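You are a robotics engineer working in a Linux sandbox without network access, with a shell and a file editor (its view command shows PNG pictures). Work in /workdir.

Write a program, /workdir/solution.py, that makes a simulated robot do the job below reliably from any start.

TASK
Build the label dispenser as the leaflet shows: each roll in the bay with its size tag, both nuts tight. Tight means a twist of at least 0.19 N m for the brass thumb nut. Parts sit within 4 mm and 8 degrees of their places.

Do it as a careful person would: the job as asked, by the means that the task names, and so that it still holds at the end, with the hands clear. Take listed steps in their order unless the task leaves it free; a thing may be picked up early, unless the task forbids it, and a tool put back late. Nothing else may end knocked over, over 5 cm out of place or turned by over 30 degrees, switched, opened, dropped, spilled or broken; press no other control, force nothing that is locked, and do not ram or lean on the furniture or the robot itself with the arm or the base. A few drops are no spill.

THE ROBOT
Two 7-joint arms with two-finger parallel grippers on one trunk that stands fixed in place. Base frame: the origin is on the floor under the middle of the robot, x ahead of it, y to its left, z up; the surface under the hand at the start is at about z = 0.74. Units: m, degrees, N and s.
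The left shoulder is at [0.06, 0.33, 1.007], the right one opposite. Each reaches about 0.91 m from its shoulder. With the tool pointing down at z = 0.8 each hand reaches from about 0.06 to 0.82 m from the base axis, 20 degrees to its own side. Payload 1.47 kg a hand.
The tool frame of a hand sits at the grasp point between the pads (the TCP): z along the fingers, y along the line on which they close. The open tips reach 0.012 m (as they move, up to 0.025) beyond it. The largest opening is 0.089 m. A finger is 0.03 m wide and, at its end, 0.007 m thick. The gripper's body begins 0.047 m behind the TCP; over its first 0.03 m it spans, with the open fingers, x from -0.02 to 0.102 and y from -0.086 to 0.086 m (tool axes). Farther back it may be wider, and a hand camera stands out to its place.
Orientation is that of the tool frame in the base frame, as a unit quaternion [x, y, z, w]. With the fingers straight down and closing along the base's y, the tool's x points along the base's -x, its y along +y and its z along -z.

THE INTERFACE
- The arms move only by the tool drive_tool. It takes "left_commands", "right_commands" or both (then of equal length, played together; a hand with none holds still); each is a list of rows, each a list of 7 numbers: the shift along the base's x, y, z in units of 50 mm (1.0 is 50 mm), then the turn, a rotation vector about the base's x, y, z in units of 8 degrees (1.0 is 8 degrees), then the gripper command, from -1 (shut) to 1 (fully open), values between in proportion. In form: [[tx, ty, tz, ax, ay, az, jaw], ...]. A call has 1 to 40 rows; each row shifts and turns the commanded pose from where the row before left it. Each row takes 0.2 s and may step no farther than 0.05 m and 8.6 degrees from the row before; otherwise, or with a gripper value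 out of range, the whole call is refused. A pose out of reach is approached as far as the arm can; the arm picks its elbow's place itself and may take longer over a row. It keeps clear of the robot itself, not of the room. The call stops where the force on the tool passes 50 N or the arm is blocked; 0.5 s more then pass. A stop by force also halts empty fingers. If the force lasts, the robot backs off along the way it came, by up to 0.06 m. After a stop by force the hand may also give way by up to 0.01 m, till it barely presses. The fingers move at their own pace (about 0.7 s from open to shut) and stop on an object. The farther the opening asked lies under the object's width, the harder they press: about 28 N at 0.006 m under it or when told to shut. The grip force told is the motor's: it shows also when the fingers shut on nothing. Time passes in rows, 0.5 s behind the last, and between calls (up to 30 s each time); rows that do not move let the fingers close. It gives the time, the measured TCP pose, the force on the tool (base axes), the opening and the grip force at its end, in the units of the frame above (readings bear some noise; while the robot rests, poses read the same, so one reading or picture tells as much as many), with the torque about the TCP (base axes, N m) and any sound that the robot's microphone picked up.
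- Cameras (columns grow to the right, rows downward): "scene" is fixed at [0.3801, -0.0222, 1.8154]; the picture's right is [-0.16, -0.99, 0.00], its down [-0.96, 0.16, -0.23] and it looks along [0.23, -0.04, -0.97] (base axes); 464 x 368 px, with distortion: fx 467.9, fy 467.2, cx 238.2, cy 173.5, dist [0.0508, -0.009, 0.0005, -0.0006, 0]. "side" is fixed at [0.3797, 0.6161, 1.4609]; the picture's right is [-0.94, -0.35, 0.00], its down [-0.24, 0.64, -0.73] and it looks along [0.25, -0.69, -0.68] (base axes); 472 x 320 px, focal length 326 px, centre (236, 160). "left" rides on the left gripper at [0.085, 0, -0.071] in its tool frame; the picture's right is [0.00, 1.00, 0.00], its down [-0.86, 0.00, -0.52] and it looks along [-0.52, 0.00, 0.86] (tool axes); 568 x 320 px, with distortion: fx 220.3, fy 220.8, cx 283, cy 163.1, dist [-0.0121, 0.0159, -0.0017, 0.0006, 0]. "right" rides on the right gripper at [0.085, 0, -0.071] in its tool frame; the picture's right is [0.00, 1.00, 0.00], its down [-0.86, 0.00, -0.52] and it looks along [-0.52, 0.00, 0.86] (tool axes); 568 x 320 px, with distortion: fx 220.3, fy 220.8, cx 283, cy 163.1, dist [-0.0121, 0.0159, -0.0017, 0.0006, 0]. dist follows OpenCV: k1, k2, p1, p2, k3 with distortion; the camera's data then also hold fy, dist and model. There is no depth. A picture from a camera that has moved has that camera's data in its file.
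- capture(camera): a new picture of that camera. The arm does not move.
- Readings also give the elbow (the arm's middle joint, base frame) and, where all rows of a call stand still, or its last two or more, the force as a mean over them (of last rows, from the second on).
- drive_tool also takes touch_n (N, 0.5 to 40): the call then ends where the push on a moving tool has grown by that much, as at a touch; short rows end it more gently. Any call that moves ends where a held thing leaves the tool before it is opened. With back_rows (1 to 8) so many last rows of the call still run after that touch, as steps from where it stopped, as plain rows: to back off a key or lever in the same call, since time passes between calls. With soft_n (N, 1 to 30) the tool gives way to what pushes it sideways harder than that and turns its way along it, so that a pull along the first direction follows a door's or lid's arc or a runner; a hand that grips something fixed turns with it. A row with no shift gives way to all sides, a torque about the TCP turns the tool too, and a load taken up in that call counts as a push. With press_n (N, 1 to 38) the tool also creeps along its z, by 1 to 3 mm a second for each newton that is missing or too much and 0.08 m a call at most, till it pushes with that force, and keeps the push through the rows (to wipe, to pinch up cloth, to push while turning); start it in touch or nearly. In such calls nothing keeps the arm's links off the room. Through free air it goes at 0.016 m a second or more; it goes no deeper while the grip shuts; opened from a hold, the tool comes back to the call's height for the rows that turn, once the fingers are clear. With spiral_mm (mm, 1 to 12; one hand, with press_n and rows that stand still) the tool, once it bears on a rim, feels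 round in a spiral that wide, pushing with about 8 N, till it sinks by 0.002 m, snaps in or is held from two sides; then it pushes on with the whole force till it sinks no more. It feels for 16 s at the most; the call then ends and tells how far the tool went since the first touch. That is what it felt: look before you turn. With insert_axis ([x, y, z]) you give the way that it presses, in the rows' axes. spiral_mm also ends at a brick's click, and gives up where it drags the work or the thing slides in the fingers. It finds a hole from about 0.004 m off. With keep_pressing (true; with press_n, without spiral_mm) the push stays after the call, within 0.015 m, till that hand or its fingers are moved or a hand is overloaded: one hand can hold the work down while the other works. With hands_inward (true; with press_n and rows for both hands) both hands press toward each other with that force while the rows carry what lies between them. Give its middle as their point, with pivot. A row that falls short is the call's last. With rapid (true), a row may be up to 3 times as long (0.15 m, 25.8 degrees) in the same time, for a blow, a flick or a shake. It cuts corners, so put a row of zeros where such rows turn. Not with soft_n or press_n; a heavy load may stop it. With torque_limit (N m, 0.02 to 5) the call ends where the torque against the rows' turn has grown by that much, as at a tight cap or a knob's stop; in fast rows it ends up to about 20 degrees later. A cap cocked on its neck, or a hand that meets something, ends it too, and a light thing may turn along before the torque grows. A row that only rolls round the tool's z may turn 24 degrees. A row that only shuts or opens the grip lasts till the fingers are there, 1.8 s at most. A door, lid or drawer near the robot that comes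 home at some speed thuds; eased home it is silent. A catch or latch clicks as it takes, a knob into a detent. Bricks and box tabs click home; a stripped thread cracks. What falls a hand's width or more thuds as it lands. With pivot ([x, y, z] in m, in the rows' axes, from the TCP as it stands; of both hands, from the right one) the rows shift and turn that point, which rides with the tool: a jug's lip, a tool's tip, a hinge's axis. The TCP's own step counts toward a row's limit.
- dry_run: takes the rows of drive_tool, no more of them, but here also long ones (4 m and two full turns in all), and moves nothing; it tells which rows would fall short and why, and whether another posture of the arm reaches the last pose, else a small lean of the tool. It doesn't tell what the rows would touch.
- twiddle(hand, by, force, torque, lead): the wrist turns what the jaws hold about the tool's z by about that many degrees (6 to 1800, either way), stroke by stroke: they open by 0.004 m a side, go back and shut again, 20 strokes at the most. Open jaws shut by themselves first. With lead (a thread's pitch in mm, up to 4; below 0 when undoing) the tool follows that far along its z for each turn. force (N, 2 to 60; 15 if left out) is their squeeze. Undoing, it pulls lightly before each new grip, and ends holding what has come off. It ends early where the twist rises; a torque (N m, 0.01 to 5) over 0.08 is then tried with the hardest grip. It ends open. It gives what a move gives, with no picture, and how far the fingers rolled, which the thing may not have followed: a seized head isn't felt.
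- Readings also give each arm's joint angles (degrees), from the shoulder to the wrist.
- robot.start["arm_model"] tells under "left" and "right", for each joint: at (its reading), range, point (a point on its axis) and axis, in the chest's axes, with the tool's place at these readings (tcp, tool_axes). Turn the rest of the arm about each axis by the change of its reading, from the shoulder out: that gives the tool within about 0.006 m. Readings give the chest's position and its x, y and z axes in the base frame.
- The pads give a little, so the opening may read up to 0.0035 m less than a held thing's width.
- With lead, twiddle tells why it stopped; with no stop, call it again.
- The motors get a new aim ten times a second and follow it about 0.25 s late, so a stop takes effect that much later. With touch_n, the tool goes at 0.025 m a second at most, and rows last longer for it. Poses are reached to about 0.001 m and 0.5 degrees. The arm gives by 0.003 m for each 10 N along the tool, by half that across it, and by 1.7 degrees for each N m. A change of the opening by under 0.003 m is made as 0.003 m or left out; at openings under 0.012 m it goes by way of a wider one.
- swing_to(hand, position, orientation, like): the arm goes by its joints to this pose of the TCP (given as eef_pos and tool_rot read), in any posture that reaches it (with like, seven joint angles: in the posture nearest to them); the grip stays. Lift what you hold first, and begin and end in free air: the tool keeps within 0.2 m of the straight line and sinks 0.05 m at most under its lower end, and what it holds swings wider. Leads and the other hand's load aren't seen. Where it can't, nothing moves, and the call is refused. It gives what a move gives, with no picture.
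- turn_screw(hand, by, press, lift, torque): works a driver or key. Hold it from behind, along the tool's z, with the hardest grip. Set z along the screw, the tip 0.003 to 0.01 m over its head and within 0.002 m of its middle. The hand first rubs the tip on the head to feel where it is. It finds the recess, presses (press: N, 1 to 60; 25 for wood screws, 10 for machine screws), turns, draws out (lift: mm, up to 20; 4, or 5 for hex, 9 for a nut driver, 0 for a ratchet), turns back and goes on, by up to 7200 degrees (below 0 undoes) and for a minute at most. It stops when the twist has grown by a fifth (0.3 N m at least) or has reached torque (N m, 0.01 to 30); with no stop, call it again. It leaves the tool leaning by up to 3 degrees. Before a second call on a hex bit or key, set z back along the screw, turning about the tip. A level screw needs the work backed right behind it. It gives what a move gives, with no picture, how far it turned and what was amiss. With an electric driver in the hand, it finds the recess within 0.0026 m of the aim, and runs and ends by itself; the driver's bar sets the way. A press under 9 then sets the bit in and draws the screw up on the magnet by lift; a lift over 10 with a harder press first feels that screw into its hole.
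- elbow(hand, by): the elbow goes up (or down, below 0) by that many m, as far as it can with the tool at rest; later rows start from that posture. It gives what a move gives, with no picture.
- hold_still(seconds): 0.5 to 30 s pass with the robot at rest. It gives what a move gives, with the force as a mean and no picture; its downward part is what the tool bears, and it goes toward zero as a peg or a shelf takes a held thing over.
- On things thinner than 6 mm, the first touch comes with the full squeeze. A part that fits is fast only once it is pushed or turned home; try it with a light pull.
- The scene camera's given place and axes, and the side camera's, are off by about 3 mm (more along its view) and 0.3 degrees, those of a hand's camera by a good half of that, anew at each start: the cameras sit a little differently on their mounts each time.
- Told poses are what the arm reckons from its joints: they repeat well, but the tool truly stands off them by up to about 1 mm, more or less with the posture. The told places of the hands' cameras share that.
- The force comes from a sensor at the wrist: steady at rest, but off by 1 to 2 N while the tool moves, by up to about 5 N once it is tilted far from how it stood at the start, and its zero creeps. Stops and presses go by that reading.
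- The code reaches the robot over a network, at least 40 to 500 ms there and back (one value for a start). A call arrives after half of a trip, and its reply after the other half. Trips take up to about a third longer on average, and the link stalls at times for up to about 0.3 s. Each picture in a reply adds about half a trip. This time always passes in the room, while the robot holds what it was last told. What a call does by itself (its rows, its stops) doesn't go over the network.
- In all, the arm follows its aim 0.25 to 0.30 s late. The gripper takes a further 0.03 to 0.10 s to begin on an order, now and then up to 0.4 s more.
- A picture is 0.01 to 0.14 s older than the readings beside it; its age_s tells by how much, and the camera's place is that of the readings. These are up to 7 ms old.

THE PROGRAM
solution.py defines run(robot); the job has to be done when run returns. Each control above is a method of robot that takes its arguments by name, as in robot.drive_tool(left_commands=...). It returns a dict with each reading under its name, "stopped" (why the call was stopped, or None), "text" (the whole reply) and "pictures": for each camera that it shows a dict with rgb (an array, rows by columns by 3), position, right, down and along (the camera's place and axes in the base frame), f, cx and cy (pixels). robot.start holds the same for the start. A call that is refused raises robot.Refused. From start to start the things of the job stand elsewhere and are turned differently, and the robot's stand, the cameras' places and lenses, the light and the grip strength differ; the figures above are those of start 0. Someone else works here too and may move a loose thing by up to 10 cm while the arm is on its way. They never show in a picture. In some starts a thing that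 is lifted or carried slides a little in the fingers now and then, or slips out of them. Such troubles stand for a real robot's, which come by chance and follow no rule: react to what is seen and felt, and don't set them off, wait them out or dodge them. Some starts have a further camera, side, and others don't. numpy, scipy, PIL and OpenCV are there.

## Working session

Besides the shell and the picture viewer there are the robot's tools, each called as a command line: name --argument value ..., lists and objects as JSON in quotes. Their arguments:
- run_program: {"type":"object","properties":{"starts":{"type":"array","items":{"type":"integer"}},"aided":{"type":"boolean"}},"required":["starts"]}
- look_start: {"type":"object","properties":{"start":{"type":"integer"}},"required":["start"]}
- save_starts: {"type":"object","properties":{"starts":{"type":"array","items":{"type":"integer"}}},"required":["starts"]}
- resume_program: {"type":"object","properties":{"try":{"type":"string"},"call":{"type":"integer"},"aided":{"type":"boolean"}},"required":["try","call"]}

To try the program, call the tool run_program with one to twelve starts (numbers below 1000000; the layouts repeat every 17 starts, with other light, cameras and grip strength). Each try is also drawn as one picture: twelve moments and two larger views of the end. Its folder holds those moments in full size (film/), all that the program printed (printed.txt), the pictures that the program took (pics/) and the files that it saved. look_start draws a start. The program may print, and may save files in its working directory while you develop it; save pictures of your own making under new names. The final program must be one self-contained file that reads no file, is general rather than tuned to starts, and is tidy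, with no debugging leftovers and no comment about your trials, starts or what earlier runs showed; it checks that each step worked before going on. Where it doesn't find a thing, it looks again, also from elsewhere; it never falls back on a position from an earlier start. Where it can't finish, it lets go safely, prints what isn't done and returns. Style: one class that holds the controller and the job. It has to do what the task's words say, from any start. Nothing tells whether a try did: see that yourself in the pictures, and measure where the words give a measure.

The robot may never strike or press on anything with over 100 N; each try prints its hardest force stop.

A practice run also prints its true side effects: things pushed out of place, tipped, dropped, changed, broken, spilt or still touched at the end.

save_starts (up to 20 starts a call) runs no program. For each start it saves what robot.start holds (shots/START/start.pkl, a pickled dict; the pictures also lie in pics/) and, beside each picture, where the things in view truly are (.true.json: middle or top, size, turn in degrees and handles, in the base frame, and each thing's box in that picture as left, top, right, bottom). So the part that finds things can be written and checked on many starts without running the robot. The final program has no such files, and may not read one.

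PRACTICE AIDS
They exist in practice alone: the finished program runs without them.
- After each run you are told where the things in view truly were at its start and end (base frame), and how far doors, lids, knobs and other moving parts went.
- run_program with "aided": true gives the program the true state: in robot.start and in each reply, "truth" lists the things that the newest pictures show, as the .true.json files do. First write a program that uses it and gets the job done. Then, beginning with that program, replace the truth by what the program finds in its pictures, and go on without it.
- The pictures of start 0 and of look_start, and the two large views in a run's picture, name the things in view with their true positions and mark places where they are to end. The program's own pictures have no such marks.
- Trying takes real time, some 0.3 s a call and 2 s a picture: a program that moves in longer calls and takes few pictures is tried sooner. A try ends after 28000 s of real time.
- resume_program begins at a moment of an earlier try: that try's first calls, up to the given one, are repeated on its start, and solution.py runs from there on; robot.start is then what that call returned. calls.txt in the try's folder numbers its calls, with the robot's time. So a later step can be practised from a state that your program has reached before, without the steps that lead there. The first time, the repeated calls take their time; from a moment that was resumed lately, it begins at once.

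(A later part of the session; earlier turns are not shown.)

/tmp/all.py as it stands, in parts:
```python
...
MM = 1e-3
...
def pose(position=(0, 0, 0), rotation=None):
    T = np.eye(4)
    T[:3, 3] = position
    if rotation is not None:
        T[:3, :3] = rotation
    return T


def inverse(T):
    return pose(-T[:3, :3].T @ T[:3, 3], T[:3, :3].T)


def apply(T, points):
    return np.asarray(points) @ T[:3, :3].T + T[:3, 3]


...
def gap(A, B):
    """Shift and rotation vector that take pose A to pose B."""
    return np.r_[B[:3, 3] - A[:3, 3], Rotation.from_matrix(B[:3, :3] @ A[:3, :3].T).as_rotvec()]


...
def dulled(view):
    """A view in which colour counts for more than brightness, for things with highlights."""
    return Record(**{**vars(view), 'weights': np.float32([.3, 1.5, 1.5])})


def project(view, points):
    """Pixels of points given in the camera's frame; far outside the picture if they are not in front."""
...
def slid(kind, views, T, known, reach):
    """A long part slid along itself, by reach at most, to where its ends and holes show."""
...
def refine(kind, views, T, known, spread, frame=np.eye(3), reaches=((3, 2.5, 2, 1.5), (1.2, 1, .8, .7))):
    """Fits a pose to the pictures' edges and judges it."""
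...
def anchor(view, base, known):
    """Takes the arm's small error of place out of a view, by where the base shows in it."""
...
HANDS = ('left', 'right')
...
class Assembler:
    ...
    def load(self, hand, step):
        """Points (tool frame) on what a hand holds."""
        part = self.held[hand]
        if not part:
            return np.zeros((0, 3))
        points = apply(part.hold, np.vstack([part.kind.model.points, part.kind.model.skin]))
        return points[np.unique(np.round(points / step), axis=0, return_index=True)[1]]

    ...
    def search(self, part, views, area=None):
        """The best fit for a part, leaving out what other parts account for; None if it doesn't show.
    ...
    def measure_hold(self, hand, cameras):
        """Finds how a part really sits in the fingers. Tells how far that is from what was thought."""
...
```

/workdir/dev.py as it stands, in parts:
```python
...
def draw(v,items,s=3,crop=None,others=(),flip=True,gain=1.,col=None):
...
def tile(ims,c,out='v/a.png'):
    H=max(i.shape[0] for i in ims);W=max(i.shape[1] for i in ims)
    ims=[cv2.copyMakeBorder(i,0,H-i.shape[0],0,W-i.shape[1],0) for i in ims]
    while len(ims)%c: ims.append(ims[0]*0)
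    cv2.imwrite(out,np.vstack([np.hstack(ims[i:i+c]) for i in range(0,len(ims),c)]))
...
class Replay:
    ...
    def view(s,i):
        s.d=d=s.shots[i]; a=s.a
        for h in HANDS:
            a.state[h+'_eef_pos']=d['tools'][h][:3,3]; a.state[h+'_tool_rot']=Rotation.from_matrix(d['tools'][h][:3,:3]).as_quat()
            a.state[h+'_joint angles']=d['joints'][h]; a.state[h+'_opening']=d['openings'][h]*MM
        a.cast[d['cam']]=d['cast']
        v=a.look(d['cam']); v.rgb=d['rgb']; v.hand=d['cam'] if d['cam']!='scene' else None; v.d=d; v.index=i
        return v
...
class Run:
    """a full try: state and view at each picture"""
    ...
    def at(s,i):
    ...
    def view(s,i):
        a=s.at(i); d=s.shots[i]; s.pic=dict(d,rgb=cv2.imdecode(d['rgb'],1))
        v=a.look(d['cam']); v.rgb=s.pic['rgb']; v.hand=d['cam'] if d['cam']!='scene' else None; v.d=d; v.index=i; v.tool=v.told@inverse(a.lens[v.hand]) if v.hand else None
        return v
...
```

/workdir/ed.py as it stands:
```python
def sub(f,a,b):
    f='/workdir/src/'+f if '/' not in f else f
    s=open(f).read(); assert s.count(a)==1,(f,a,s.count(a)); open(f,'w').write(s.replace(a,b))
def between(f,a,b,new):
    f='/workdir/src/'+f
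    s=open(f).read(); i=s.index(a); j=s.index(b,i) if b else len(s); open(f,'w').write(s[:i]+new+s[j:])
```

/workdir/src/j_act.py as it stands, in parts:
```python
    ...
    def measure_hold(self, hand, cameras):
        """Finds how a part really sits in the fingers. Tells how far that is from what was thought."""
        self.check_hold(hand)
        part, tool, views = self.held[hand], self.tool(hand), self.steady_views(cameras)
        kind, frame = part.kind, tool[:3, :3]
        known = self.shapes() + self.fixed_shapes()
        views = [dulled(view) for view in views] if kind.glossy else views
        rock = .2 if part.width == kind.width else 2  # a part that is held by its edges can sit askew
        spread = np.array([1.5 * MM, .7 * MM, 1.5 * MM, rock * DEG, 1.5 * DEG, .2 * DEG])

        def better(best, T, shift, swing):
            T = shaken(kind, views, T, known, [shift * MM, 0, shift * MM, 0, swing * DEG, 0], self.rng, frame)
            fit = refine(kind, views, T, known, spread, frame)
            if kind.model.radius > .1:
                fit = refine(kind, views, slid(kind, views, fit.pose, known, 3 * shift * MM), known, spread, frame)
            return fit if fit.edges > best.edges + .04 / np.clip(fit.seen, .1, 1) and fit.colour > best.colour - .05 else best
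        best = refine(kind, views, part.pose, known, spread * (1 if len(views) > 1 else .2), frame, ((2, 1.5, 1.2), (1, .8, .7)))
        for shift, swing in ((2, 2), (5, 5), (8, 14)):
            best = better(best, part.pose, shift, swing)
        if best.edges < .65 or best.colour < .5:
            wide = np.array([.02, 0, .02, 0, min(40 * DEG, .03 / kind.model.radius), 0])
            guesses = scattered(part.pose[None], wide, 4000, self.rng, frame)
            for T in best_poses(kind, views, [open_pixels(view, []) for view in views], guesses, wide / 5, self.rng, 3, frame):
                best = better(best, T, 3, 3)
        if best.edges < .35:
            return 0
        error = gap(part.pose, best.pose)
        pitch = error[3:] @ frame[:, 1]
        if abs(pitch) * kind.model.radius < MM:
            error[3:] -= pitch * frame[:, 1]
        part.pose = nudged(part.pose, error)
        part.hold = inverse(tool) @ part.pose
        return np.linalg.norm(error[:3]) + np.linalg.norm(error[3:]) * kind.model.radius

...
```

run_program --starts '[172,174,176,177,178,179,180,181,182,183,184,185]'

```text
start 172: the program ran to its end; ended at 2194 s after 1091 calls; force stops 0; side effects: none; picture: runs/026_start172/film.png
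truly, at the start (base frame, m): dispenser base middle [0.65, -0.05, 0.762], turned -90.0 degrees; notched cheek middle [0.535, -0.25, 0.775], turned -90.0 degrees; notched cheek middle [0.535, -0.295, 0.775], turned -90.0 degrees; roll divider middle [0.685, -0.25, 0.775], turned -90.0 degrees; roll divider middle [0.685, -0.295, 0.775], turned -90.0 degrees; roll divider middle [0.685, -0.34, 0.775], turned -90.0 degrees; bed roller middle [0.61, -0.395, 0.764], turned 0.0 degrees; bed roller middle [0.61, -0.445, 0.764], turned 0.0 degrees; small size roll middle [0.62, 0.3, 0.78], turned -90.0 degrees; small size tag middle [0.535, 0.213, 0.764], turned -90.0 degrees; medium size roll middle [0.725, 0.19, 0.786], turned -90.0 degrees; medium size tag middle [0.535, 0.341, 0.764], turned -90.0 degrees; large size roll middle [0.62, 0.19, 0.784], turned -90.0 degrees; large size tag middle [0.535, 0.149, 0.764], turned -90.0 degrees; extra large size roll middle [0.725, 0.3, 0.782], turned -90.0 degrees; extra large size tag middle [0.535, 0.277, 0.764], turned -90.0 degrees
truly, at the end (base frame, m): dispenser base middle [0.65, -0.05, 0.762], turned -90.0 degrees; notched cheek middle [0.682, 0.084, 0.775], turned 90.0 degrees; notched cheek middle [0.683, -0.184, 0.775], turned -90.0 degrees; roll divider middle [0.683, 0.018, 0.775], turned -90.0 degrees; roll divider middle [0.683, -0.117, 0.775], turned -90.0 degrees; roll divider middle [0.683, -0.05, 0.775], turned -90.0 degrees; bed roller middle [0.707, -0.049, 0.77], turned 90.0 degrees; bed roller middle [0.658, -0.05, 0.77], turned 90.0 degrees; small size roll middle [0.682, 0.051, 0.801], turned -90.0 degrees; small size tag middle [0.564, 0.051, 0.764], turned -90.0 degrees; medium size roll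 middle [0.683, -0.016, 0.808], turned -90.0 degrees; medium size tag middle [0.564, -0.017, 0.764], turned -90.0 degrees; large size roll middle [0.683, -0.083, 0.806], turned -90.0 degrees; large size tag middle [0.564, -0.084, 0.764], turned -90.0 degrees; extra large size roll middle [0.683, -0.151, 0.803], turned -90.0 degrees; extra large size tag middle [0.564, -0.151, 0.764], turned -90.0 degrees
Setback: stopped in row 7 (right hand): the held thing left the tool; the commanded pose is now the measured one.
Setback: the red strip does not go into its seat.
Setback: the red strip does not go into its seat.
Setback: the red strip does not go into its seat.
The dispenser is built.

start 174: the program ran to its end; ended at 1765 s after 863 calls; force stops 0; side effects: none; picture: runs/026_start174/film.png
truly, at the start (base frame, m): dispenser base middle [0.6, 0.0, 0.762], turned -90.0 degrees; notched cheek middle [0.463, -0.203, 0.775], turned -90.0 degrees; notched cheek middle [0.463, -0.248, 0.775], turned -90.0 degrees; roll divider middle [0.613, -0.202, 0.775], turned -90.0 degrees; roll divider middle [0.613, -0.247, 0.775], turned -90.0 degrees; roll divider middle [0.613, -0.292, 0.775], turned -90.0 degrees; bed roller middle [0.539, -0.348, 0.764], turned 0.0 degrees; bed roller middle [0.539, -0.398, 0.764], turned 0.0 degrees; small size roll middle [0.57, 0.35, 0.78], turned -90.0 degrees; small size tag middle [0.485, 0.263, 0.764], turned -90.0 degrees; medium size roll middle [0.675, 0.24, 0.786], turned -90.0 degrees; medium size tag middle [0.485, 0.391, 0.764], turned -90.0 degrees; large size roll middle [0.57, 0.24, 0.784], turned -90.0 degrees; large size tag middle [0.485, 0.199, 0.764], turned -90.0 degrees; extra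 large size roll middle [0.676, 0.331, 0.782], turned 87.0 degrees; extra large size tag middle [0.485, 0.327, 0.764], turned -90.0 degrees
truly, at the end (base frame, m): dispenser base middle [0.6, 0.0, 0.762], turned -90.0 degrees; notched cheek middle [0.633, 0.134, 0.775], turned -90.0 degrees; notched cheek middle [0.633, -0.134, 0.775], turned -90.0 degrees; roll divider middle [0.633, 0.067, 0.775], turned -90.0 degrees; roll divider middle [0.633, -0.067, 0.775], turned -90.0 degrees; roll divider middle [0.634, 0.0, 0.775], turned -90.0 degrees; bed roller middle [0.608, 0.0, 0.77], turned 90.0 degrees; bed roller middle [0.658, 0.0, 0.77], turned 90.0 degrees; small size roll middle [0.633, 0.101, 0.801], turned -90.0 degrees; small size tag middle [0.514, 0.101, 0.764], turned -90.0 degrees; medium size roll middle [0.633, 0.033, 0.808], turned -90.0 degrees; medium size tag middle [0.514, 0.034, 0.764], turned -90.0 degrees; large size roll middle [0.633, -0.034, 0.806], turned -90.0 degrees; large size tag middle [0.514, -0.033, 0.764], turned -90.0 degrees; extra large size roll middle [0.633, -0.101, 0.803], turned -90.0 degrees; extra large size tag middle [0.514, -0.101, 0.764], turned -90.0 degrees
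Setback: stopped in row 6 (right hand): the held thing left the tool; the commanded pose is now the measured one.
Setback: stopped in row 6 (left hand): the held thing left the tool; the commanded pose is now the measured one.
The dispenser is built.

start 176: the program ran to its end; ended at 1568 s after 790 calls; force stops 0; side effects: none; picture: runs/026_start176/film.png
truly, at the start (base frame, m): dispenser base middle [0.55, 0.0, 0.762], turned -90.0 degrees; notched cheek middle [0.435, -0.2, 0.775], turned -90.0 degrees; notched cheek middle [0.435, -0.245, 0.775], turned -90.0 degrees; roll divider middle [0.585, -0.2, 0.775], turned -90.0 degrees; roll divider middle [0.585, -0.245, 0.775], turned -90.0 degrees; roll divider middle [0.585, -0.29, 0.775], turned -90.0 degrees; bed roller middle [0.51, -0.345, 0.764], turned 0.0 degrees; bed roller middle [0.51, -0.395, 0.764], turned 0.0 degrees; small size roll middle [0.52, 0.35, 0.78], turned -90.0 degrees; small size tag middle [0.435, 0.263, 0.764], turned -90.0 degrees; medium size roll middle [0.625, 0.24, 0.786], turned -90.0 degrees; medium size tag middle [0.435, 0.391, 0.764], turned -90.0 degrees; large size roll middle [0.52, 0.24, 0.784], turned -90.0 degrees; large size tag middle [0.435, 0.199, 0.764], turned -90.0 degrees; extra large size roll middle [0.625, 0.35, 0.782], turned -90.0 degrees; extra large size tag middle [0.435, 0.327, 0.764], turned -90.0 degrees
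truly, at the end (base frame, m): dispenser base middle [0.55, 0.0, 0.762], turned -90.0 degrees; notched cheek middle [0.583, 0.134, 0.775], turned -90.0 degrees; notched cheek middle [0.584, -0.134, 0.775], turned -90.0 degrees; roll divider middle [0.583, 0.067, 0.775], turned -90.0 degrees; roll divider middle [0.583, -0.067, 0.775], turned -90.0 degrees; roll divider middle [0.583, 0.0, 0.775], turned -90.0 degrees; bed roller middle [0.608, 0.0, 0.77], turned 90.0 degrees; bed roller middle [0.559, -0.001, 0.77], turned 90.0 degrees; small size roll middle [0.583, 0.101, 0.801], turned -90.0 degrees; small size tag middle [0.464, 0.1, 0.764], turned -90.0 degrees; medium size roll middle [0.584, 0.033, 0.808], turned -90.0 degrees; medium size tag middle [0.464, 0.033, 0.764], turned -90.0 degrees; large size roll middle [0.584, -0.034, 0.806], turned -90.0 degrees; large size tag middle [0.464, -0.034, 0.764], turned -90.0 degrees; extra large size roll middle [0.584, -0.101, 0.803], turned -90.0 degrees; extra large size tag middle [0.464, -0.101, 0.764], turned -90.0 degrees
The dispenser is built.

start 177: the program ran to its end; ended at 1475 s after 775 calls; force stops 0; side effects: none; picture: runs/026_start177/film.png
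truly, at the start (base frame, m): dispenser base middle [0.6, 0.0, 0.762], turned -90.0 degrees; notched cheek middle [0.485, -0.2, 0.775], turned -90.0 degrees; notched cheek middle [0.485, -0.245, 0.775], turned -90.0 degrees; roll divider middle [0.635, -0.2, 0.775], turned -90.0 degrees; roll divider middle [0.635, -0.245, 0.775], turned -90.0 degrees; roll divider middle [0.635, -0.29, 0.775], turned -90.0 degrees; bed roller middle [0.56, -0.345, 0.764], turned 0.0 degrees; bed roller middle [0.56, -0.395, 0.764], turned 0.0 degrees; small size roll middle [0.57, 0.35, 0.78], turned -90.0 degrees; small size tag middle [0.485, 0.263, 0.764], turned -90.0 degrees; medium size roll middle [0.675, 0.24, 0.786], turned -90.0 degrees; medium size tag middle [0.485, 0.391, 0.764], turned -90.0 degrees; large size roll middle [0.57, 0.24, 0.784], turned -90.0 degrees; large size tag middle [0.485, 0.199, 0.764], turned -90.0 degrees; extra large size roll middle [0.675, 0.35, 0.782], turned -90.0 degrees; extra large size tag middle [0.485, 0.327, 0.764], turned -90.0 degrees
truly, at the end (base frame, m): dispenser base middle [0.6, 0.0, 0.762], turned -90.0 degrees; notched cheek middle [0.633, 0.134, 0.775], turned -90.0 degrees; notched cheek middle [0.633, -0.134, 0.775], turned -90.0 degrees; roll divider middle [0.634, 0.067, 0.775], turned -90.0 degrees; roll divider middle [0.633, -0.067, 0.775], turned -90.0 degrees; roll divider middle [0.633, 0.0, 0.775], turned -90.0 degrees; bed roller middle [0.609, 0.0, 0.77], turned 90.0 degrees; bed roller middle [0.658, 0.0, 0.77], turned 90.0 degrees; small size roll middle [0.633, 0.101, 0.801], turned -90.0 degrees; small size tag middle [0.514, 0.101, 0.764], turned -90.0 degrees; medium size roll middle [0.633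, 0.033, 0.808], turned -90.0 degrees; medium size tag middle [0.514, 0.034, 0.764], turned -90.0 degrees; large size roll middle [0.633, -0.034, 0.806], turned -90.0 degrees; large size tag middle [0.514, -0.033, 0.764], turned -90.0 degrees; extra large size roll middle [0.633, -0.1, 0.803], turned -90.0 degrees; extra large size tag middle [0.514, -0.1, 0.764], turned -90.0 degrees
The dispenser is built.

start 178: the program ran to its end; ended at 2837 s after 1391 calls; force stops 0; side effects: none; picture: runs/026_start178/film.png
truly, at the start (base frame, m): dispenser base middle [0.55, -0.1, 0.762], turned -90.0 degrees; notched cheek middle [0.435, -0.3, 0.775], turned -90.0 degrees; notched cheek middle [0.435, -0.345, 0.775], turned -90.0 degrees; roll divider middle [0.585, -0.3, 0.775], turned -90.0 degrees; roll divider middle [0.585, -0.345, 0.775], turned -90.0 degrees; roll divider middle [0.585, -0.39, 0.775], turned -90.0 degrees; bed roller middle [0.51, -0.445, 0.764], turned 0.0 degrees; bed roller middle [0.51, -0.495, 0.764], turned 0.0 degrees; small size roll middle [0.52, 0.25, 0.78], turned -90.0 degrees; small size tag middle [0.435, 0.163, 0.764], turned -90.0 degrees; medium size roll middle [0.625, 0.14, 0.786], turned -90.0 degrees; medium size tag middle [0.435, 0.291, 0.764], turned -90.0 degrees; large size roll middle [0.52, 0.14, 0.784], turned -90.0 degrees; large size tag middle [0.435, 0.099, 0.764], turned -90.0 degrees; extra large size roll middle [0.625, 0.25, 0.782], turned -90.0 degrees; extra large size tag middle [0.435, 0.227, 0.764], turned -90.0 degrees
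truly, at the end (base frame, m): dispenser base middle [0.55, -0.099, 0.762], turned -90.0 degrees; notched cheek middle [0.583, -0.234, 0.775], turned -90.0 degrees; notched cheek middle [0.584, 0.034, 0.775], turned -90.0 degrees; roll divider middle [0.583, -0.032, 0.775], turned -90.0 degrees; roll divider middle [0.583, -0.099, 0.775], turned -90.0 degrees; roll divider middle [0.583, -0.166, 0.775], turned -90.0 degrees; bed roller middle [0.608, -0.1, 0.77], turned 90.0 degrees; bed roller middle [0.558, -0.099, 0.77], turned 90.0 degrees; small size roll middle [0.584, 0.002, 0.801], turned -90.0 degrees; small size tag middle [0.464, 0.002, 0.764], turned -90.0 degrees; medium size roll middle [0.583, -0.065, 0.808], turned -90.0 degrees; medium size tag middle [0.463, -0.066, 0.764], turned -90.0 degrees; large size roll middle [0.583, -0.135, 0.806], turned -90.0 degrees; large size tag middle [0.463, -0.133, 0.764], turned -90.0 degrees; extra large size roll middle [0.583, -0.202, 0.803], turned -90.0 degrees; extra large size tag middle [0.463, -0.2, 0.764], turned -90.0 degrees
Setback: stopped (left hand): the held thing left the tool; the commanded pose is now the measured one.
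Setback: there is no free way for the left hand.
Setback: the fingers touch something on the way to the nut.
The dispenser is built.

start 179: the program ran to its end; ended at 1674 s after 828 calls; force stops 0; side effects: none; picture: runs/026_start179/film.png
truly, at the start (base frame, m): dispenser base middle [0.65, -0.1, 0.762], turned -90.0 degrees; notched cheek middle [0.535, -0.3, 0.775], turned -90.0 degrees; notched cheek middle [0.535, -0.345, 0.775], turned -90.0 degrees; roll divider middle [0.685, -0.3, 0.775], turned -90.0 degrees; roll divider middle [0.685, -0.345, 0.775], turned -90.0 degrees; roll divider middle [0.685, -0.39, 0.775], turned -90.0 degrees; bed roller middle [0.61, -0.445, 0.764], turned 0.0 degrees; bed roller middle [0.61, -0.495, 0.764], turned 0.0 degrees; small size roll middle [0.62, 0.25, 0.78], turned -90.0 degrees; small size tag middle [0.535, 0.163, 0.764], turned -90.0 degrees; medium size roll middle [0.725, 0.14, 0.786], turned -90.0 degrees; medium size tag middle [0.535, 0.291, 0.764], turned -90.0 degrees; large size roll middle [0.62, 0.14, 0.784], turned -90.0 degrees; large size tag middle [0.535, 0.099, 0.764], turned -90.0 degrees; extra large size roll middle [0.725, 0.25, 0.782], turned -90.0 degrees; extra large size tag middle [0.535, 0.227, 0.764], turned -90.0 degrees
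truly, at the end (base frame, m): dispenser base middle [0.65, -0.1, 0.762], turned -90.0 degrees; notched cheek middle [0.683, -0.234, 0.775], turned -90.0 degrees; notched cheek middle [0.683, 0.034, 0.775], turned 90.0 degrees; roll divider middle [0.683, -0.033, 0.775], turned -90.0 degrees; roll divider middle [0.683, -0.1, 0.775], turned -90.0 degrees; roll divider middle [0.683, -0.167, 0.775], turned -90.0 degrees; bed roller middle [0.708, -0.1, 0.77], turned 90.0 degrees; bed roller middle [0.658, -0.1, 0.77], turned 90.0 degrees; small size roll middle [0.683, 0.001, 0.801], turned -90.0 degrees; small size tag middle [0.564, 0.001, 0.764], turned -90.0 degrees; medium size roll middle [0.683, -0.066, 0.808], turned -90.0 degrees; medium size tag middle [0.564, -0.066, 0.764], turned -90.0 degrees; large size roll middle [0.683, -0.133, 0.806], turned -90.0 degrees; large size tag middle [0.564, -0.133, 0.764], turned -90.0 degrees; extra large size roll middle [0.683, -0.201, 0.803], turned -90.0 degrees; extra large size tag middle [0.564, -0.201, 0.764], turned -90.0 degrees
Setback: stopped in row 7 (left hand): the held thing left the tool; the commanded pose is now the measured one.
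The dispenser is built.

start 180: the program ran to its end; ended at 1980 s after 879 calls; force stops 0; side effects: none; picture: runs/026_start180/film.png
truly, at the start (base frame, m): dispenser base middle [0.5, 0.0, 0.762], turned -90.0 degrees; notched cheek middle [0.385, -0.2, 0.775], turned -90.0 degrees; notched cheek middle [0.385, -0.245, 0.775], turned -90.0 degrees; roll divider middle [0.535, -0.2, 0.775], turned -90.0 degrees; roll divider middle [0.535, -0.245, 0.775], turned -90.0 degrees; roll divider middle [0.535, -0.29, 0.775], turned -90.0 degrees; bed roller middle [0.46, -0.345, 0.764], turned 0.0 degrees; bed roller middle [0.46, -0.395, 0.764], turned 0.0 degrees; small size roll middle [0.47, 0.35, 0.78], turned -90.0 degrees; small size tag middle [0.385, 0.263, 0.764], turned -90.0 degrees; medium size roll middle [0.575, 0.24, 0.786], turned -90.0 degrees; medium size tag middle [0.385, 0.391, 0.764], turned -90.0 degrees; large size roll middle [0.47, 0.24, 0.784], turned -90.0 degrees; large size tag middle [0.385, 0.199, 0.764], turned -90.0 degrees; extra large size roll middle [0.575, 0.35, 0.782], turned -90.0 degrees; extra large size tag middle [0.385, 0.327, 0.764], turned -90.0 degrees
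truly, at the end (base frame, m): dispenser base middle [0.5, 0.0, 0.762], turned -90.0 degrees; notched cheek middle [0.533, 0.134, 0.775], turned -90.0 degrees; notched cheek middle [0.532, -0.134, 0.775], turned -90.0 degrees; roll divider middle [0.533, 0.068, 0.775], turned -90.0 degrees; roll divider middle [0.532, -0.067, 0.775], turned -90.0 degrees; roll divider middle [0.532, 0.0, 0.775], turned -90.0 degrees; bed roller middle [0.508, 0.001, 0.77], turned 90.0 degrees; bed roller middle [0.557, 0.0, 0.77], turned 90.0 degrees; small size roll middle [0.533, 0.101, 0.801], turned -90.0 degrees; small size tag middle [0.414, 0.101, 0.764], turned -90.0 degrees; medium size roll middle [0.533, 0.033, 0.808], turned -90.0 degrees; medium size tag middle [0.413, 0.034, 0.764], turned -90.0 degrees; large size roll middle [0.532, -0.033, 0.806], turned -90.0 degrees; large size tag middle [0.414, -0.033, 0.764], turned -90.0 degrees; extra large size roll middle [0.532, -0.1, 0.803], turned -90.0 degrees; extra large size tag middle [0.413, -0.101, 0.764], turned -90.0 degrees
Setback: there is no free way for the left hand.
The dispenser is built.

start 181: the program ran to its end; ended at 1654 s after 781 calls; force stops 0; side effects: none; picture: runs/026_start181/film.png
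truly, at the start (base frame, m): dispenser base middle [0.6, 0.0, 0.762], turned -90.0 degrees; notched cheek middle [0.485, -0.2, 0.775], turned -90.0 degrees; notched cheek middle [0.485, -0.245, 0.775], turned -90.0 degrees; roll divider middle [0.635, -0.2, 0.775], turned -90.0 degrees; roll divider middle [0.635, -0.245, 0.775], turned -90.0 degrees; roll divider middle [0.635, -0.29, 0.775], turned -90.0 degrees; bed roller middle [0.56, -0.345, 0.764], turned 0.0 degrees; bed roller middle [0.56, -0.395, 0.764], turned 0.0 degrees; small size roll middle [0.57, 0.35, 0.78], turned -90.0 degrees; small size tag middle [0.485, 0.263, 0.764], turned -90.0 degrees; medium size roll middle [0.694, 0.436, 0.783], turned 83.0 degrees; medium size tag middle [0.485, 0.391, 0.764], turned -90.0 degrees; large size roll middle [0.57, 0.24, 0.784], turned -90.0 degrees; large size tag middle [0.485, 0.199, 0.764], turned -90.0 degrees; extra large size roll middle [0.675, 0.35, 0.782], turned -90.0 degrees; extra large size tag middle [0.485, 0.327, 0.764], turned -90.0 degrees
truly, at the end (base frame, m): dispenser base middle [0.6, 0.0, 0.762], turned -90.0 degrees; notched cheek middle [0.632, 0.134, 0.775], turned -90.0 degrees; notched cheek middle [0.633, -0.134, 0.775], turned -90.0 degrees; roll divider middle [0.633, 0.067, 0.775], turned -90.0 degrees; roll divider middle [0.633, -0.067, 0.775], turned -90.0 degrees; roll divider middle [0.633, 0.0, 0.775], turned -90.0 degrees; bed roller middle [0.657, 0.0, 0.77], turned 90.0 degrees; bed roller middle [0.608, 0.0, 0.77], turned 90.0 degrees; small size roll middle [0.632, 0.1, 0.801], turned -90.0 degrees; small size tag middle [0.513, 0.1, 0.764], turned -90.0 degrees; medium size roll middle [0.633,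 0.034, 0.808], turned -90.0 degrees; medium size tag middle [0.513, 0.033, 0.764], turned -90.0 degrees; large size roll middle [0.633, -0.033, 0.806], turned -90.0 degrees; large size tag middle [0.514, -0.034, 0.764], turned -90.0 degrees; extra large size roll middle [0.633, -0.101, 0.803], turned -90.0 degrees; extra large size tag middle [0.514, -0.101, 0.764], turned -90.0 degrees
The dispenser is built.

start 182: the program ran to its end; ended at 1704 s after 785 calls; force stops 0; side effects: none; picture: runs/026_start182/film.png
truly, at the start (base frame, m): dispenser base middle [0.65, 0.0, 0.762], turned -90.0 degrees; notched cheek middle [0.535, -0.2, 0.775], turned -90.0 degrees; notched cheek middle [0.535, -0.245, 0.775], turned -90.0 degrees; roll divider middle [0.685, -0.2, 0.775], turned -90.0 degrees; roll divider middle [0.685, -0.245, 0.775], turned -90.0 degrees; roll divider middle [0.685, -0.29, 0.775], turned -90.0 degrees; bed roller middle [0.61, -0.345, 0.764], turned 0.0 degrees; bed roller middle [0.61, -0.395, 0.764], turned 0.0 degrees; small size roll middle [0.62, 0.35, 0.78], turned -90.0 degrees; small size tag middle [0.535, 0.263, 0.764], turned -90.0 degrees; medium size roll middle [0.725, 0.24, 0.786], turned -90.0 degrees; medium size tag middle [0.535, 0.391, 0.764], turned -90.0 degrees; large size roll middle [0.454, 0.271, 0.784], turned 161.0 degrees; large size tag middle [0.535, 0.199, 0.764], turned -90.0 degrees; extra large size roll middle [0.725, 0.35, 0.782], turned -90.0 degrees; extra large size tag middle [0.535, 0.327, 0.764], turned -90.0 degrees
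truly, at the end (base frame, m): dispenser base middle [0.65, 0.0, 0.762], turned -90.0 degrees; notched cheek middle [0.683, 0.134, 0.775], turned -90.0 degrees; notched cheek middle [0.683, -0.134, 0.775], turned -90.0 degrees; roll divider middle [0.683, 0.067, 0.775], turned -90.0 degrees; roll divider middle [0.683, -0.067, 0.775], turned -90.0 degrees; roll divider middle [0.683, 0.0, 0.775], turned -90.0 degrees; bed roller middle [0.659, 0.0, 0.77], turned 90.0 degrees; bed roller middle [0.707, 0.0, 0.77], turned 90.0 degrees; small size roll middle [0.683, 0.101, 0.801], turned -90.0 degrees; small size tag middle [0.564, 0.101, 0.764], turned -90.0 degrees; medium size roll middle [0.683, 0.034, 0.808], turned -90.0 degrees; medium size tag middle [0.564, 0.033, 0.764], turned -90.0 degrees; large size roll middle [0.683, -0.034, 0.806], turned -90.0 degrees; large size tag middle [0.564, -0.034, 0.764], turned -90.0 degrees; extra large size roll middle [0.683, -0.101, 0.803], turned -90.0 degrees; extra large size tag middle [0.564, -0.101, 0.764], turned -90.0 degrees
The dispenser is built.

start 183: the program ran to its end; ended at 1477 s after 757 calls; force stops 0; side effects: none; picture: runs/026_start183/film.png
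truly, at the start (base frame, m): dispenser base middle [0.5, 0.0, 0.762], turned -90.0 degrees; notched cheek middle [0.385, -0.2, 0.775], turned -90.0 degrees; notched cheek middle [0.385, -0.245, 0.775], turned -90.0 degrees; roll divider middle [0.535, -0.2, 0.775], turned -90.0 degrees; roll divider middle [0.535, -0.245, 0.775], turned -90.0 degrees; roll divider middle [0.535, -0.29, 0.775], turned -90.0 degrees; bed roller middle [0.46, -0.345, 0.764], turned 0.0 degrees; bed roller middle [0.46, -0.395, 0.764], turned 0.0 degrees; small size roll middle [0.47, 0.35, 0.78], turned -90.0 degrees; small size tag middle [0.385, 0.263, 0.764], turned -90.0 degrees; medium size roll middle [0.575, 0.24, 0.786], turned -90.0 degrees; medium size tag middle [0.385, 0.391, 0.764], turned -90.0 degrees; large size roll middle [0.47, 0.24, 0.784], turned -90.0 degrees; large size tag middle [0.385, 0.199, 0.764], turned -90.0 degrees; extra large size roll middle [0.575, 0.35, 0.782], turned -90.0 degrees; extra large size tag middle [0.385, 0.327, 0.764], turned -90.0 degrees
truly, at the end (base frame, m): dispenser base middle [0.5, 0.0, 0.762], turned -90.0 degrees; notched cheek middle [0.533, 0.134, 0.775], turned -90.0 degrees; notched cheek middle [0.533, -0.134, 0.775], turned -90.0 degrees; roll divider middle [0.533, 0.067, 0.775], turned -90.0 degrees; roll divider middle [0.532, -0.067, 0.775], turned -90.0 degrees; roll divider middle [0.532, 0.001, 0.775], turned -90.0 degrees; bed roller middle [0.508, 0.0, 0.77], turned 90.0 degrees; bed roller middle [0.557, 0.001, 0.77], turned 90.0 degrees; small size roll middle [0.533, 0.101, 0.801], turned -90.0 degrees; small size tag middle [0.414, 0.101, 0.764], turned -90.0 degrees; medium size roll middle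 [0.533, 0.033, 0.808], turned -90.0 degrees; medium size tag middle [0.414, 0.034, 0.764], turned -90.0 degrees; large size roll middle [0.533, -0.033, 0.806], turned -90.0 degrees; large size tag middle [0.414, -0.033, 0.764], turned -90.0 degrees; extra large size roll middle [0.533, -0.101, 0.803], turned -90.0 degrees; extra large size tag middle [0.414, -0.1, 0.764], turned -90.0 degrees
The dispenser is built.

start 184: the program ran to its end; ended at 1583 s after 839 calls; force stops 0; side effects: none; picture: runs/026_start184/film.png
truly, at the start (base frame, m): dispenser base middle [0.55, 0.0, 0.762], turned -90.0 degrees; notched cheek middle [0.435, -0.2, 0.775], turned -90.0 degrees; notched cheek middle [0.435, -0.245, 0.775], turned -90.0 degrees; roll divider middle [0.585, -0.2, 0.775], turned -90.0 degrees; roll divider middle [0.585, -0.245, 0.775], turned -90.0 degrees; roll divider middle [0.585, -0.29, 0.775], turned -90.0 degrees; bed roller middle [0.51, -0.345, 0.764], turned 0.0 degrees; bed roller middle [0.51, -0.395, 0.764], turned 0.0 degrees; small size roll middle [0.52, 0.35, 0.78], turned -90.0 degrees; small size tag middle [0.435, 0.263, 0.764], turned -90.0 degrees; medium size roll middle [0.578, 0.211, 0.787], turned -64.0 degrees; medium size tag middle [0.435, 0.391, 0.764], turned -90.0 degrees; large size roll middle [0.357, 0.216, 0.784], turned -5.0 degrees; large size tag middle [0.435, 0.199, 0.764], turned -90.0 degrees; extra large size roll middle [0.625, 0.35, 0.782], turned -90.0 degrees; extra large size tag middle [0.435, 0.327, 0.764], turned -90.0 degrees
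truly, at the end (base frame, m): dispenser base middle [0.55, 0.0, 0.762], turned -90.0 degrees; notched cheek middle [0.583, -0.134, 0.775], turned -90.0 degrees; notched cheek middle [0.583, 0.134, 0.775], turned -90.0 degrees; roll divider middle [0.583, 0.067, 0.775], turned -90.0 degrees; roll divider middle [0.583, -0.067, 0.775], turned -90.0 degrees; roll divider middle [0.583, 0.0, 0.775], turned -90.0 degrees; bed roller middle [0.607, 0.0, 0.77], turned 90.0 degrees; bed roller middle [0.558, -0.001, 0.77], turned 90.0 degrees; small size roll middle [0.583, 0.1, 0.801], turned -90.0 degrees; small size tag middle [0.464, 0.1, 0.764], turned -90.0 degrees; medium size roll middle [0.583, 0.033, 0.808], turned -90.0 degrees; medium size tag middle [0.464, 0.034, 0.764], turned -90.0 degrees; large size roll middle [0.583, -0.034, 0.806], turned -90.0 degrees; large size tag middle [0.464, -0.033, 0.764], turned -90.0 degrees; extra large size roll middle [0.583, -0.101, 0.803], turned -90.0 degrees; extra large size tag middle [0.464, -0.101, 0.764], turned -90.0 degrees
The dispenser is built.

start 185: the program ran to its end; ended at 1966 s after 901 calls; force stops 0; side effects: none; picture: runs/026_start185/film.png
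truly, at the start (base frame, m): dispenser base middle [0.5, -0.1, 0.762], turned -90.0 degrees; notched cheek middle [0.385, -0.3, 0.775], turned -90.0 degrees; notched cheek middle [0.385, -0.345, 0.775], turned -90.0 degrees; roll divider middle [0.535, -0.3, 0.775], turned -90.0 degrees; roll divider middle [0.535, -0.345, 0.775], turned -90.0 degrees; roll divider middle [0.535, -0.39, 0.775], turned -90.0 degrees; bed roller middle [0.46, -0.445, 0.764], turned 0.0 degrees; bed roller middle [0.46, -0.495, 0.764], turned 0.0 degrees; small size roll middle [0.473, 0.272, 0.78], turned 78.0 degrees; small size tag middle [0.385, 0.163, 0.764], turned -90.0 degrees; medium size roll middle [0.575, 0.14, 0.786], turned -90.0 degrees; medium size tag middle [0.385, 0.291, 0.764], turned -90.0 degrees; large size roll middle [0.31, 0.333, 0.782], turned -80.0 degrees; large size tag middle [0.385, 0.099, 0.764], turned -90.0 degrees; extra large size roll middle [0.575, 0.25, 0.782], turned -90.0 degrees; extra large size tag middle [0.385, 0.227, 0.764], turned -90.0 degrees
truly, at the end (base frame, m): dispenser base middle [0.5, -0.1, 0.762], turned -90.0 degrees; notched cheek middle [0.533, 0.034, 0.775], turned -90.0 degrees; notched cheek middle [0.533, -0.234, 0.775], turned -90.0 degrees; roll divider middle [0.533, -0.033, 0.775], turned -90.0 degrees; roll divider middle [0.533, -0.167, 0.775], turned -90.0 degrees; roll divider middle [0.532, -0.1, 0.775], turned -90.0 degrees; bed roller middle [0.558, -0.1, 0.77], turned 90.0 degrees; bed roller middle [0.508, -0.1, 0.77], turned 90.0 degrees; small size roll middle [0.533, 0.001, 0.801], turned -90.0 degrees; small size tag middle [0.414, 0.001, 0.764], turned -90.0 degrees; medium size roll middle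 [0.533, -0.066, 0.808], turned -90.0 degrees; medium size tag middle [0.414, -0.066, 0.764], turned -90.0 degrees; large size roll middle [0.533, -0.134, 0.806], turned -90.0 degrees; large size tag middle [0.413, -0.133, 0.764], turned -90.0 degrees; extra large size roll middle [0.533, -0.201, 0.803], turned -90.0 degrees; extra large size tag middle [0.414, -0.201, 0.764], turned -90.0 degrees
The dispenser is built.
```

```bash
cd /workdir; for f in runs/026*/log.txt; do echo -n "${f:14:3}: "; grep -c "twiddle.*rose to the torque" $f | tr '\n' ' '; grep "stop drive_tool.*torque" $f | sed -E 's/.*T \[[^,]*, [^,]*, ([^]]*)\].*/\1/' | tr '\n' ' '; echo -n "| "; done; echo; grep "stop drive_tool.*torque" runs/026_start172/log.txt | head -1 | cut -c26-; awk '/===== 8 /{f=1} /===== 9 /{f=0} f' runs/026_start172/log.txt | grep -E "plan|locate|SETB|sits|drag|ROUND|clasped|hold|short" | cut -c7-11,27-125 | sed 's/<run_path>.Setback://; s/back0 //' | head -32; python - <<'E'
import json,glob
d=json.load(open(glob.glob('/workdir/shots/0/pics/*scene.true.json')[0])); d=d if isinstance(d,list) else d.get('things',d)
print([t for t in d if 'roller' in t['name']][:1])
E
```

```text
172: 2 0.05 -0.05 | 174: 2 -0.16 0.02 | 176: 2 -0.03 -0.08 | 177: 2 0.0 -0.18 | 178: 2 -0.09 -0.06 | 179: 2 -0.09 -0.19 | 180: 2 -0.07 0.0 | 181: 2 -0.01 -0.04 | 182: 2 -0.02 -0.07 | 183: 2 -0.15 0.0 | 184: 2 -0.06 -0.01 | 185: 2 -0.11 -0.1 | 
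     stop drive_tool left stopped in row 13 (left hand): the torque grew by the amount asked; th z63.6 F [-0.5 -0.2  0.3] T [-0.01, -0.15, 0.05] w24.7
p80   locate red strip e0.84 c0.99 s1.4 [509.6 -50.7 758.5] axis [-0.1 -0.  10. ] moved 1.0
p80   plan red strip right 0.4 w18 o30 tilt 0/0 at [0. 0. 5.]
p81   clasped w17.9 off -0.1
p83   hold 2.2 e0.89 c0.99 s0.8 [ 0.2  1.7 -0.7] mm [ 0.   0.1 -0.1] deg
p85   hold 1.5 e0.91 c0.99 s0.8 [-0.3  1.4 -0. ] mm [ 0.  0. -0.] deg
p85    short 17.8 F [-0.7  0.5  1.4]
p87   hold 2.2 e0.91 c0.98 s0.8 [ 0.1  1.5 -0.1] mm [-0.  -0.3 -0.1] deg
p89   hold 2.6 e0.87 c0.98 s0.8 [0.  1.8 0.4] mm [ 0.  -0.3  0. ] deg
p91   hold 2.5 e0.89 c0.98 s0.8 [-0.2  1.9 -0. ] mm [ 0.  -0.2  0. ] deg
p91    short 18.0 F [-0.4 -0.8 -0.2]
p91    ROUND short 17.7 [ 1.  -3.  17.7] mm [ 0.  -0.4  0.6] deg t17 ['the right tool went since the fir
p93   hold 1.7 e0.86 c0.98 s0.8 [ 0.2 -0.9  0.5] mm [ 0.  -0.2 -0. ] deg
p93    short 18.0 F [-0.7  0.2 -0.7]
p93    ROUND short inf [-0.4  6.2 -0.4] mm [ 0.2 -0.8 -0.2] deg t8 ['the right tool went since the first
p95   hold 1.7 e0.87 c0.98 s0.8 [0.2 1.  0.1] mm [ 0.  -0.2  0.1] deg
p95    short 17.8 F [-1.1  0.3  0.7]
p95    ROUND short 17.4 [ 1.4 -2.4 17.4] mm [ 0.1 -0.4  0.5] deg t17 ['the right tool went since the fir
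p97   hold 1.2 e0.80 c0.98 s0.8 [-0.4 -0.2  0.6] mm [-0.  -0.1 -0. ] deg
p97    short 18.0 F [-0.6 -0.3 -0.5]
p97    ROUND short inf [ 1.8 -3.2 17.8] mm [ 0.1 -0.2 -0. ] deg t17 ['the right tool went since the firs
p97    short 11.0 F [-0.5  0.  -0.1]
p97   SETBACK  the red strip does not go into its seat | e0.83 c0.99 s0.8
p99   locate red strip e0.85 c0.99 s1.4 [509.6 -59.  758.5] axis [ -0.   0. -10.] moved 8.9
p99   plan red strip right 0.4 w18 o30 tilt 0/0 at [0. 0. 5.]
p100  clasped w17.9 off -0.5
p102  hold 2.3 e0.91 c0.99 s0.8 [ 0.2  1.7 -0.9] mm [-0.   0.1 -0.1] deg
p104  hold 1.8 e0.90 c0.99 s0.8 [-0.3  1.5 -0.1] mm [-0.   0.1 -0.1] deg
p104   short 17.6 F [-0.3  0.  -0.7]
p106  hold 2.4 e0.88 c0.98 s0.8 [0.1 1.6 0. ] mm [ 0.  -0.3  0.1] deg
p108  hold 3.1 e0.87 c0.98 s0.8 [0.2 2.3 0.3] mm [ 0.  -0.3  0. ] deg
p110  hold 2.3 e0.87 c0.97 s0.8 [-0.1  1.7  0. ] mm [ 0.  -0.2  0. ] deg
p110   short 18.2 F [ 0.2  0.1 -0.4]
[{'name': 'bed roller', 'centre': [0.61, -0.445, 0.764], 'size': [0.286, 0.016, 0.016], 'yaw': 0.0, 'tilt': 0, 'foot_top_z': [0.756, 0.772], 'box': [386, 95, 418, 201]}]
```

```bash
cd /workdir && export OMP_NUM_THREADS=1 OPENBLAS_NUM_THREADS=1 && cat > t67.py <<'E'
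from dev import *
R=Run('026_start172'); ims=[]
for i in (81,82,89,90):
    v=R.view(i); a=R.a; p=a.parts[8]; k=p.kind
    ends=apply(p.pose,np.array([[.14,0,0],[-.14,0,0]])); px=project(v,apply(inverse(v.pose),ends)); e=ends[np.abs(px-v.centre).sum(1).argmin()]
    ims.append(draw(v,[(k.model,p.pose)],s=4,crop=(e,150,90),gain=1.3)); print(v.hand,v.pose[:3,3],e)
tile(ims,2)
E
python t67.py
```

```text
left [0.36 0.1  0.89] [0.59 0.09 0.8 ]
right [0.59 0.03 0.89] [ 0.59 -0.19  0.8 ]
left [0.36 0.1  0.89] [0.59 0.09 0.8 ]
right [0.59 0.03 0.89] [ 0.59 -0.19  0.8 ]
```

View /workdir/v/a.png

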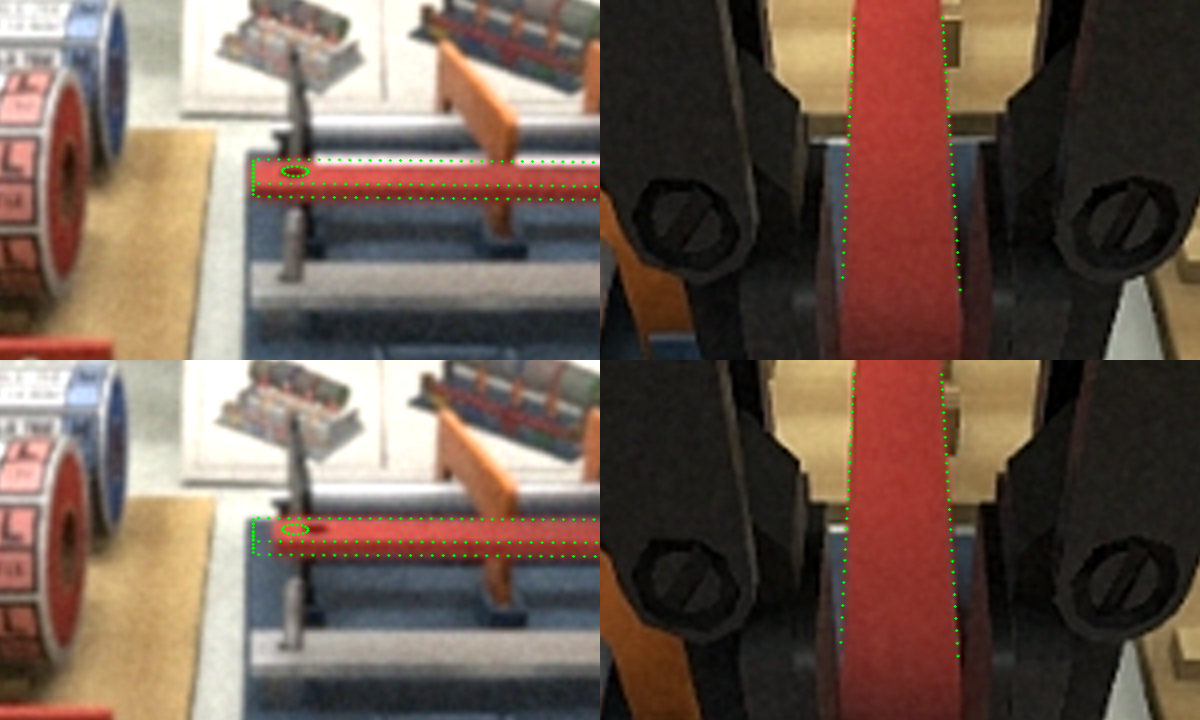

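```bash
cd /workdir && export OMP_NUM_THREADS=1 OPENBLAS_NUM_THREADS=1 && cat > t68.py <<'E'
from dev import *
import re
def holds(run,k):
    kk=None; out=[]
    for l in open(glob.glob('runs/%s*/log.txt'%run)[0]):
        if '=====' in l: kk=int(l.split('=====')[1].split()[0])
        if kk==k and '  hold ' in l: out.append(int(re.search(r' p(\d+)',l).group(1)))
    return out
def trial(R,i,k,w,hold=None):
    vs=[R.view(j) for j in (i-2,i-1)]; a=R.at(i-2); p=a.parts[k]; hand=[h for h in HANDS if a.held[h]][0]
    if hold is not None: p.pose=p.pose@inverse(p.hold)@hold; p.hold=hold
    parts=[(q.kind.model,q.pose,1.5*MM) for q in a.parts if q.pose is not None]
    for v in vs: anchor(v,a.base,parts); v.weights=np.float32(w)
    a.steady_views=lambda c: vs; a.check_hold=lambda h: None; T=p.pose.copy(); a.measure_hold(hand,HANDS)
    return gap(T,p.pose)[:3]*1000
if __name__=='__main__':
  W=([1,1,1],[.3,1.5,1.5],[.15,1.5,.5])
  R=Run('026_start172'); H=holds('026_start172',8); h0=R.at(H[0]-2).parts[8].hold
  for w in W: print(w,'from the first hold',np.array([trial(R,i,8,w,h0)[1] for i in H[:6]]),'as run',np.array([trial(R,i,8,w)[1] for i in H[:6]]))
  for k in (8,7):
    res=[]
    for d in sorted(glob.glob('runs/02[56]*')):
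        R=Run(d); i=holds(d[5:],k)[0]; res.append([trial(R,i,k,w)[1] for w in W[:3 if k==8 else 1]])
    print(k); print(np.array(res).T.round(1))
E
python t68.py
```

```text
[1, 1, 1] from the first hold [ 1.69 -0.19  0.08  0.25  0.36  0.66] as run [ 1.69  1.42  1.5   1.78  1.9  -0.93]
[0.3, 1.5, 1.5] from the first hold [-0.16 -0.22  0.03  0.21  0.33  0.73] as run [-0.16 -1.9   1.59  1.61  1.84 -0.02]
[0.15, 1.5, 0.5] from the first hold [-0.08 -0.13  0.08  0.21  0.31  0.75] as run [-0.08 -1.81 -3.02  1.66  1.71  0.96]
8
[[ 0.4 -0.4 -0.9 -0.3  0.6  1.7  1.7 -1.3 -0.1 -1.4  2.2  1.7  0.6  1.2 -0.4  0.8  1.6 -0.1]
 [ 0.4 -0.3 -0.9 -0.4  0.1  0.3 -0.2  1.8 -0.5 -0.1  1.4  0.1  0.6 -0.4 -0.6  0.8 -0.4 -0.1]
 [ 0.4 -0.3 -0.9 -0.4  0.   0.4 -0.1  1.7 -0.4  0.   1.3  0.2  0.5 -0.3 -0.6  0.8 -0.4 -0.1]]
7
[[ 1.5  0.1  0.1  0.1  0.6 -0.8 -0.9 -0.7  0.5  0.8  0.5  0.5  0.5 -1.4 -1.1  0.4 -0.4 -0.4]]
```

```bash
cd /workdir && export OMP_NUM_THREADS=1 OPENBLAS_NUM_THREADS=1 && cat > e1.py <<'E'
from ed import *
sub('j_act.py',"""        views = [dulled(view) for view in views] if kind.glossy else views
        rock""","""        views = [dulled(view) for view in views] if kind.glossy or kind.name == 'red strip' else views
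        rock""")
sub('j_act.py',"""        if best.edges < .35:
            return 0
""","""        if best.edges < .35:
            return 0
        if kind.name.endswith('strip'):  # its long edges don't tell where it is lengthwise
            best = refine(kind, views, slid(kind, views, best.pose, known, .012), known, spread, frame, ((1, .8, .7),))
""")
E
python e1.py; cat > t69.py <<'E'
from t68 import *
w=[1,1,1]
R=Run('026_start172'); H=holds('026_start172',8)
print('as run',np.array([trial(R,i,8,w)[1] for i in H[:12]]))
for k in (8,7):
    res=[]
    for d in sorted(glob.glob('runs/02[56]*')):
        R=Run(d); i=holds(d[5:],k)[0]; h=R.at(i-2).parts[k].hold
        res.append([trial(R,i,k,w,h@pose(s*MM*X))[1] for s in (0,5,-5)])
    print(k); print(np.array(res).T.round(1))
E
python t69.py
```

```text
as run [-0.16 -1.9  -3.03  1.63  1.86 -7.49 -7.16 -7.74 -0.2  -1.96 -3.5   2.2 ]
8
[[ 0.4 -0.4 -0.9 -0.4  0.1  0.3 -0.2  1.8 -0.5 -0.1  1.5  0.2  0.6 -0.4 -0.6  0.8 -0.5 -0.1]
 [ 5.4 -4.8  4.1 -5.3  5.3  5.3 -5.1 -3.2 -5.5  4.9  6.3  5.1  5.6  4.6 -5.5 -4.1 -4.6  4.7]
 [-4.5  4.5 -5.9  4.6 -4.6 -4.6  4.8  6.8  4.5 -5.1 -3.3 -4.9 -4.4 -5.4  4.4  5.8  4.5 -4.1]]
7
[[ 1.4  0.1  0.1  0.1  0.7 -0.8  1.8 -0.5  0.5  0.8  2.9  0.5  0.5 -1.2  1.6  0.4  1.8 -0.4]
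 [ 6.4 -4.9  5.1 -4.8  5.6 -2.4  6.8 -2.9 -4.5 -4.1 -2.  -4.5  5.5 -2.8  6.5  5.4 -3.1 -5.3]
 [-3.6  5.1 -4.9  5.1 -4.3  4.2 -3.2  4.5  3.1  5.7  7.9  5.3 -4.5  7.1 -3.4 -4.5  6.8  4.5]]
```

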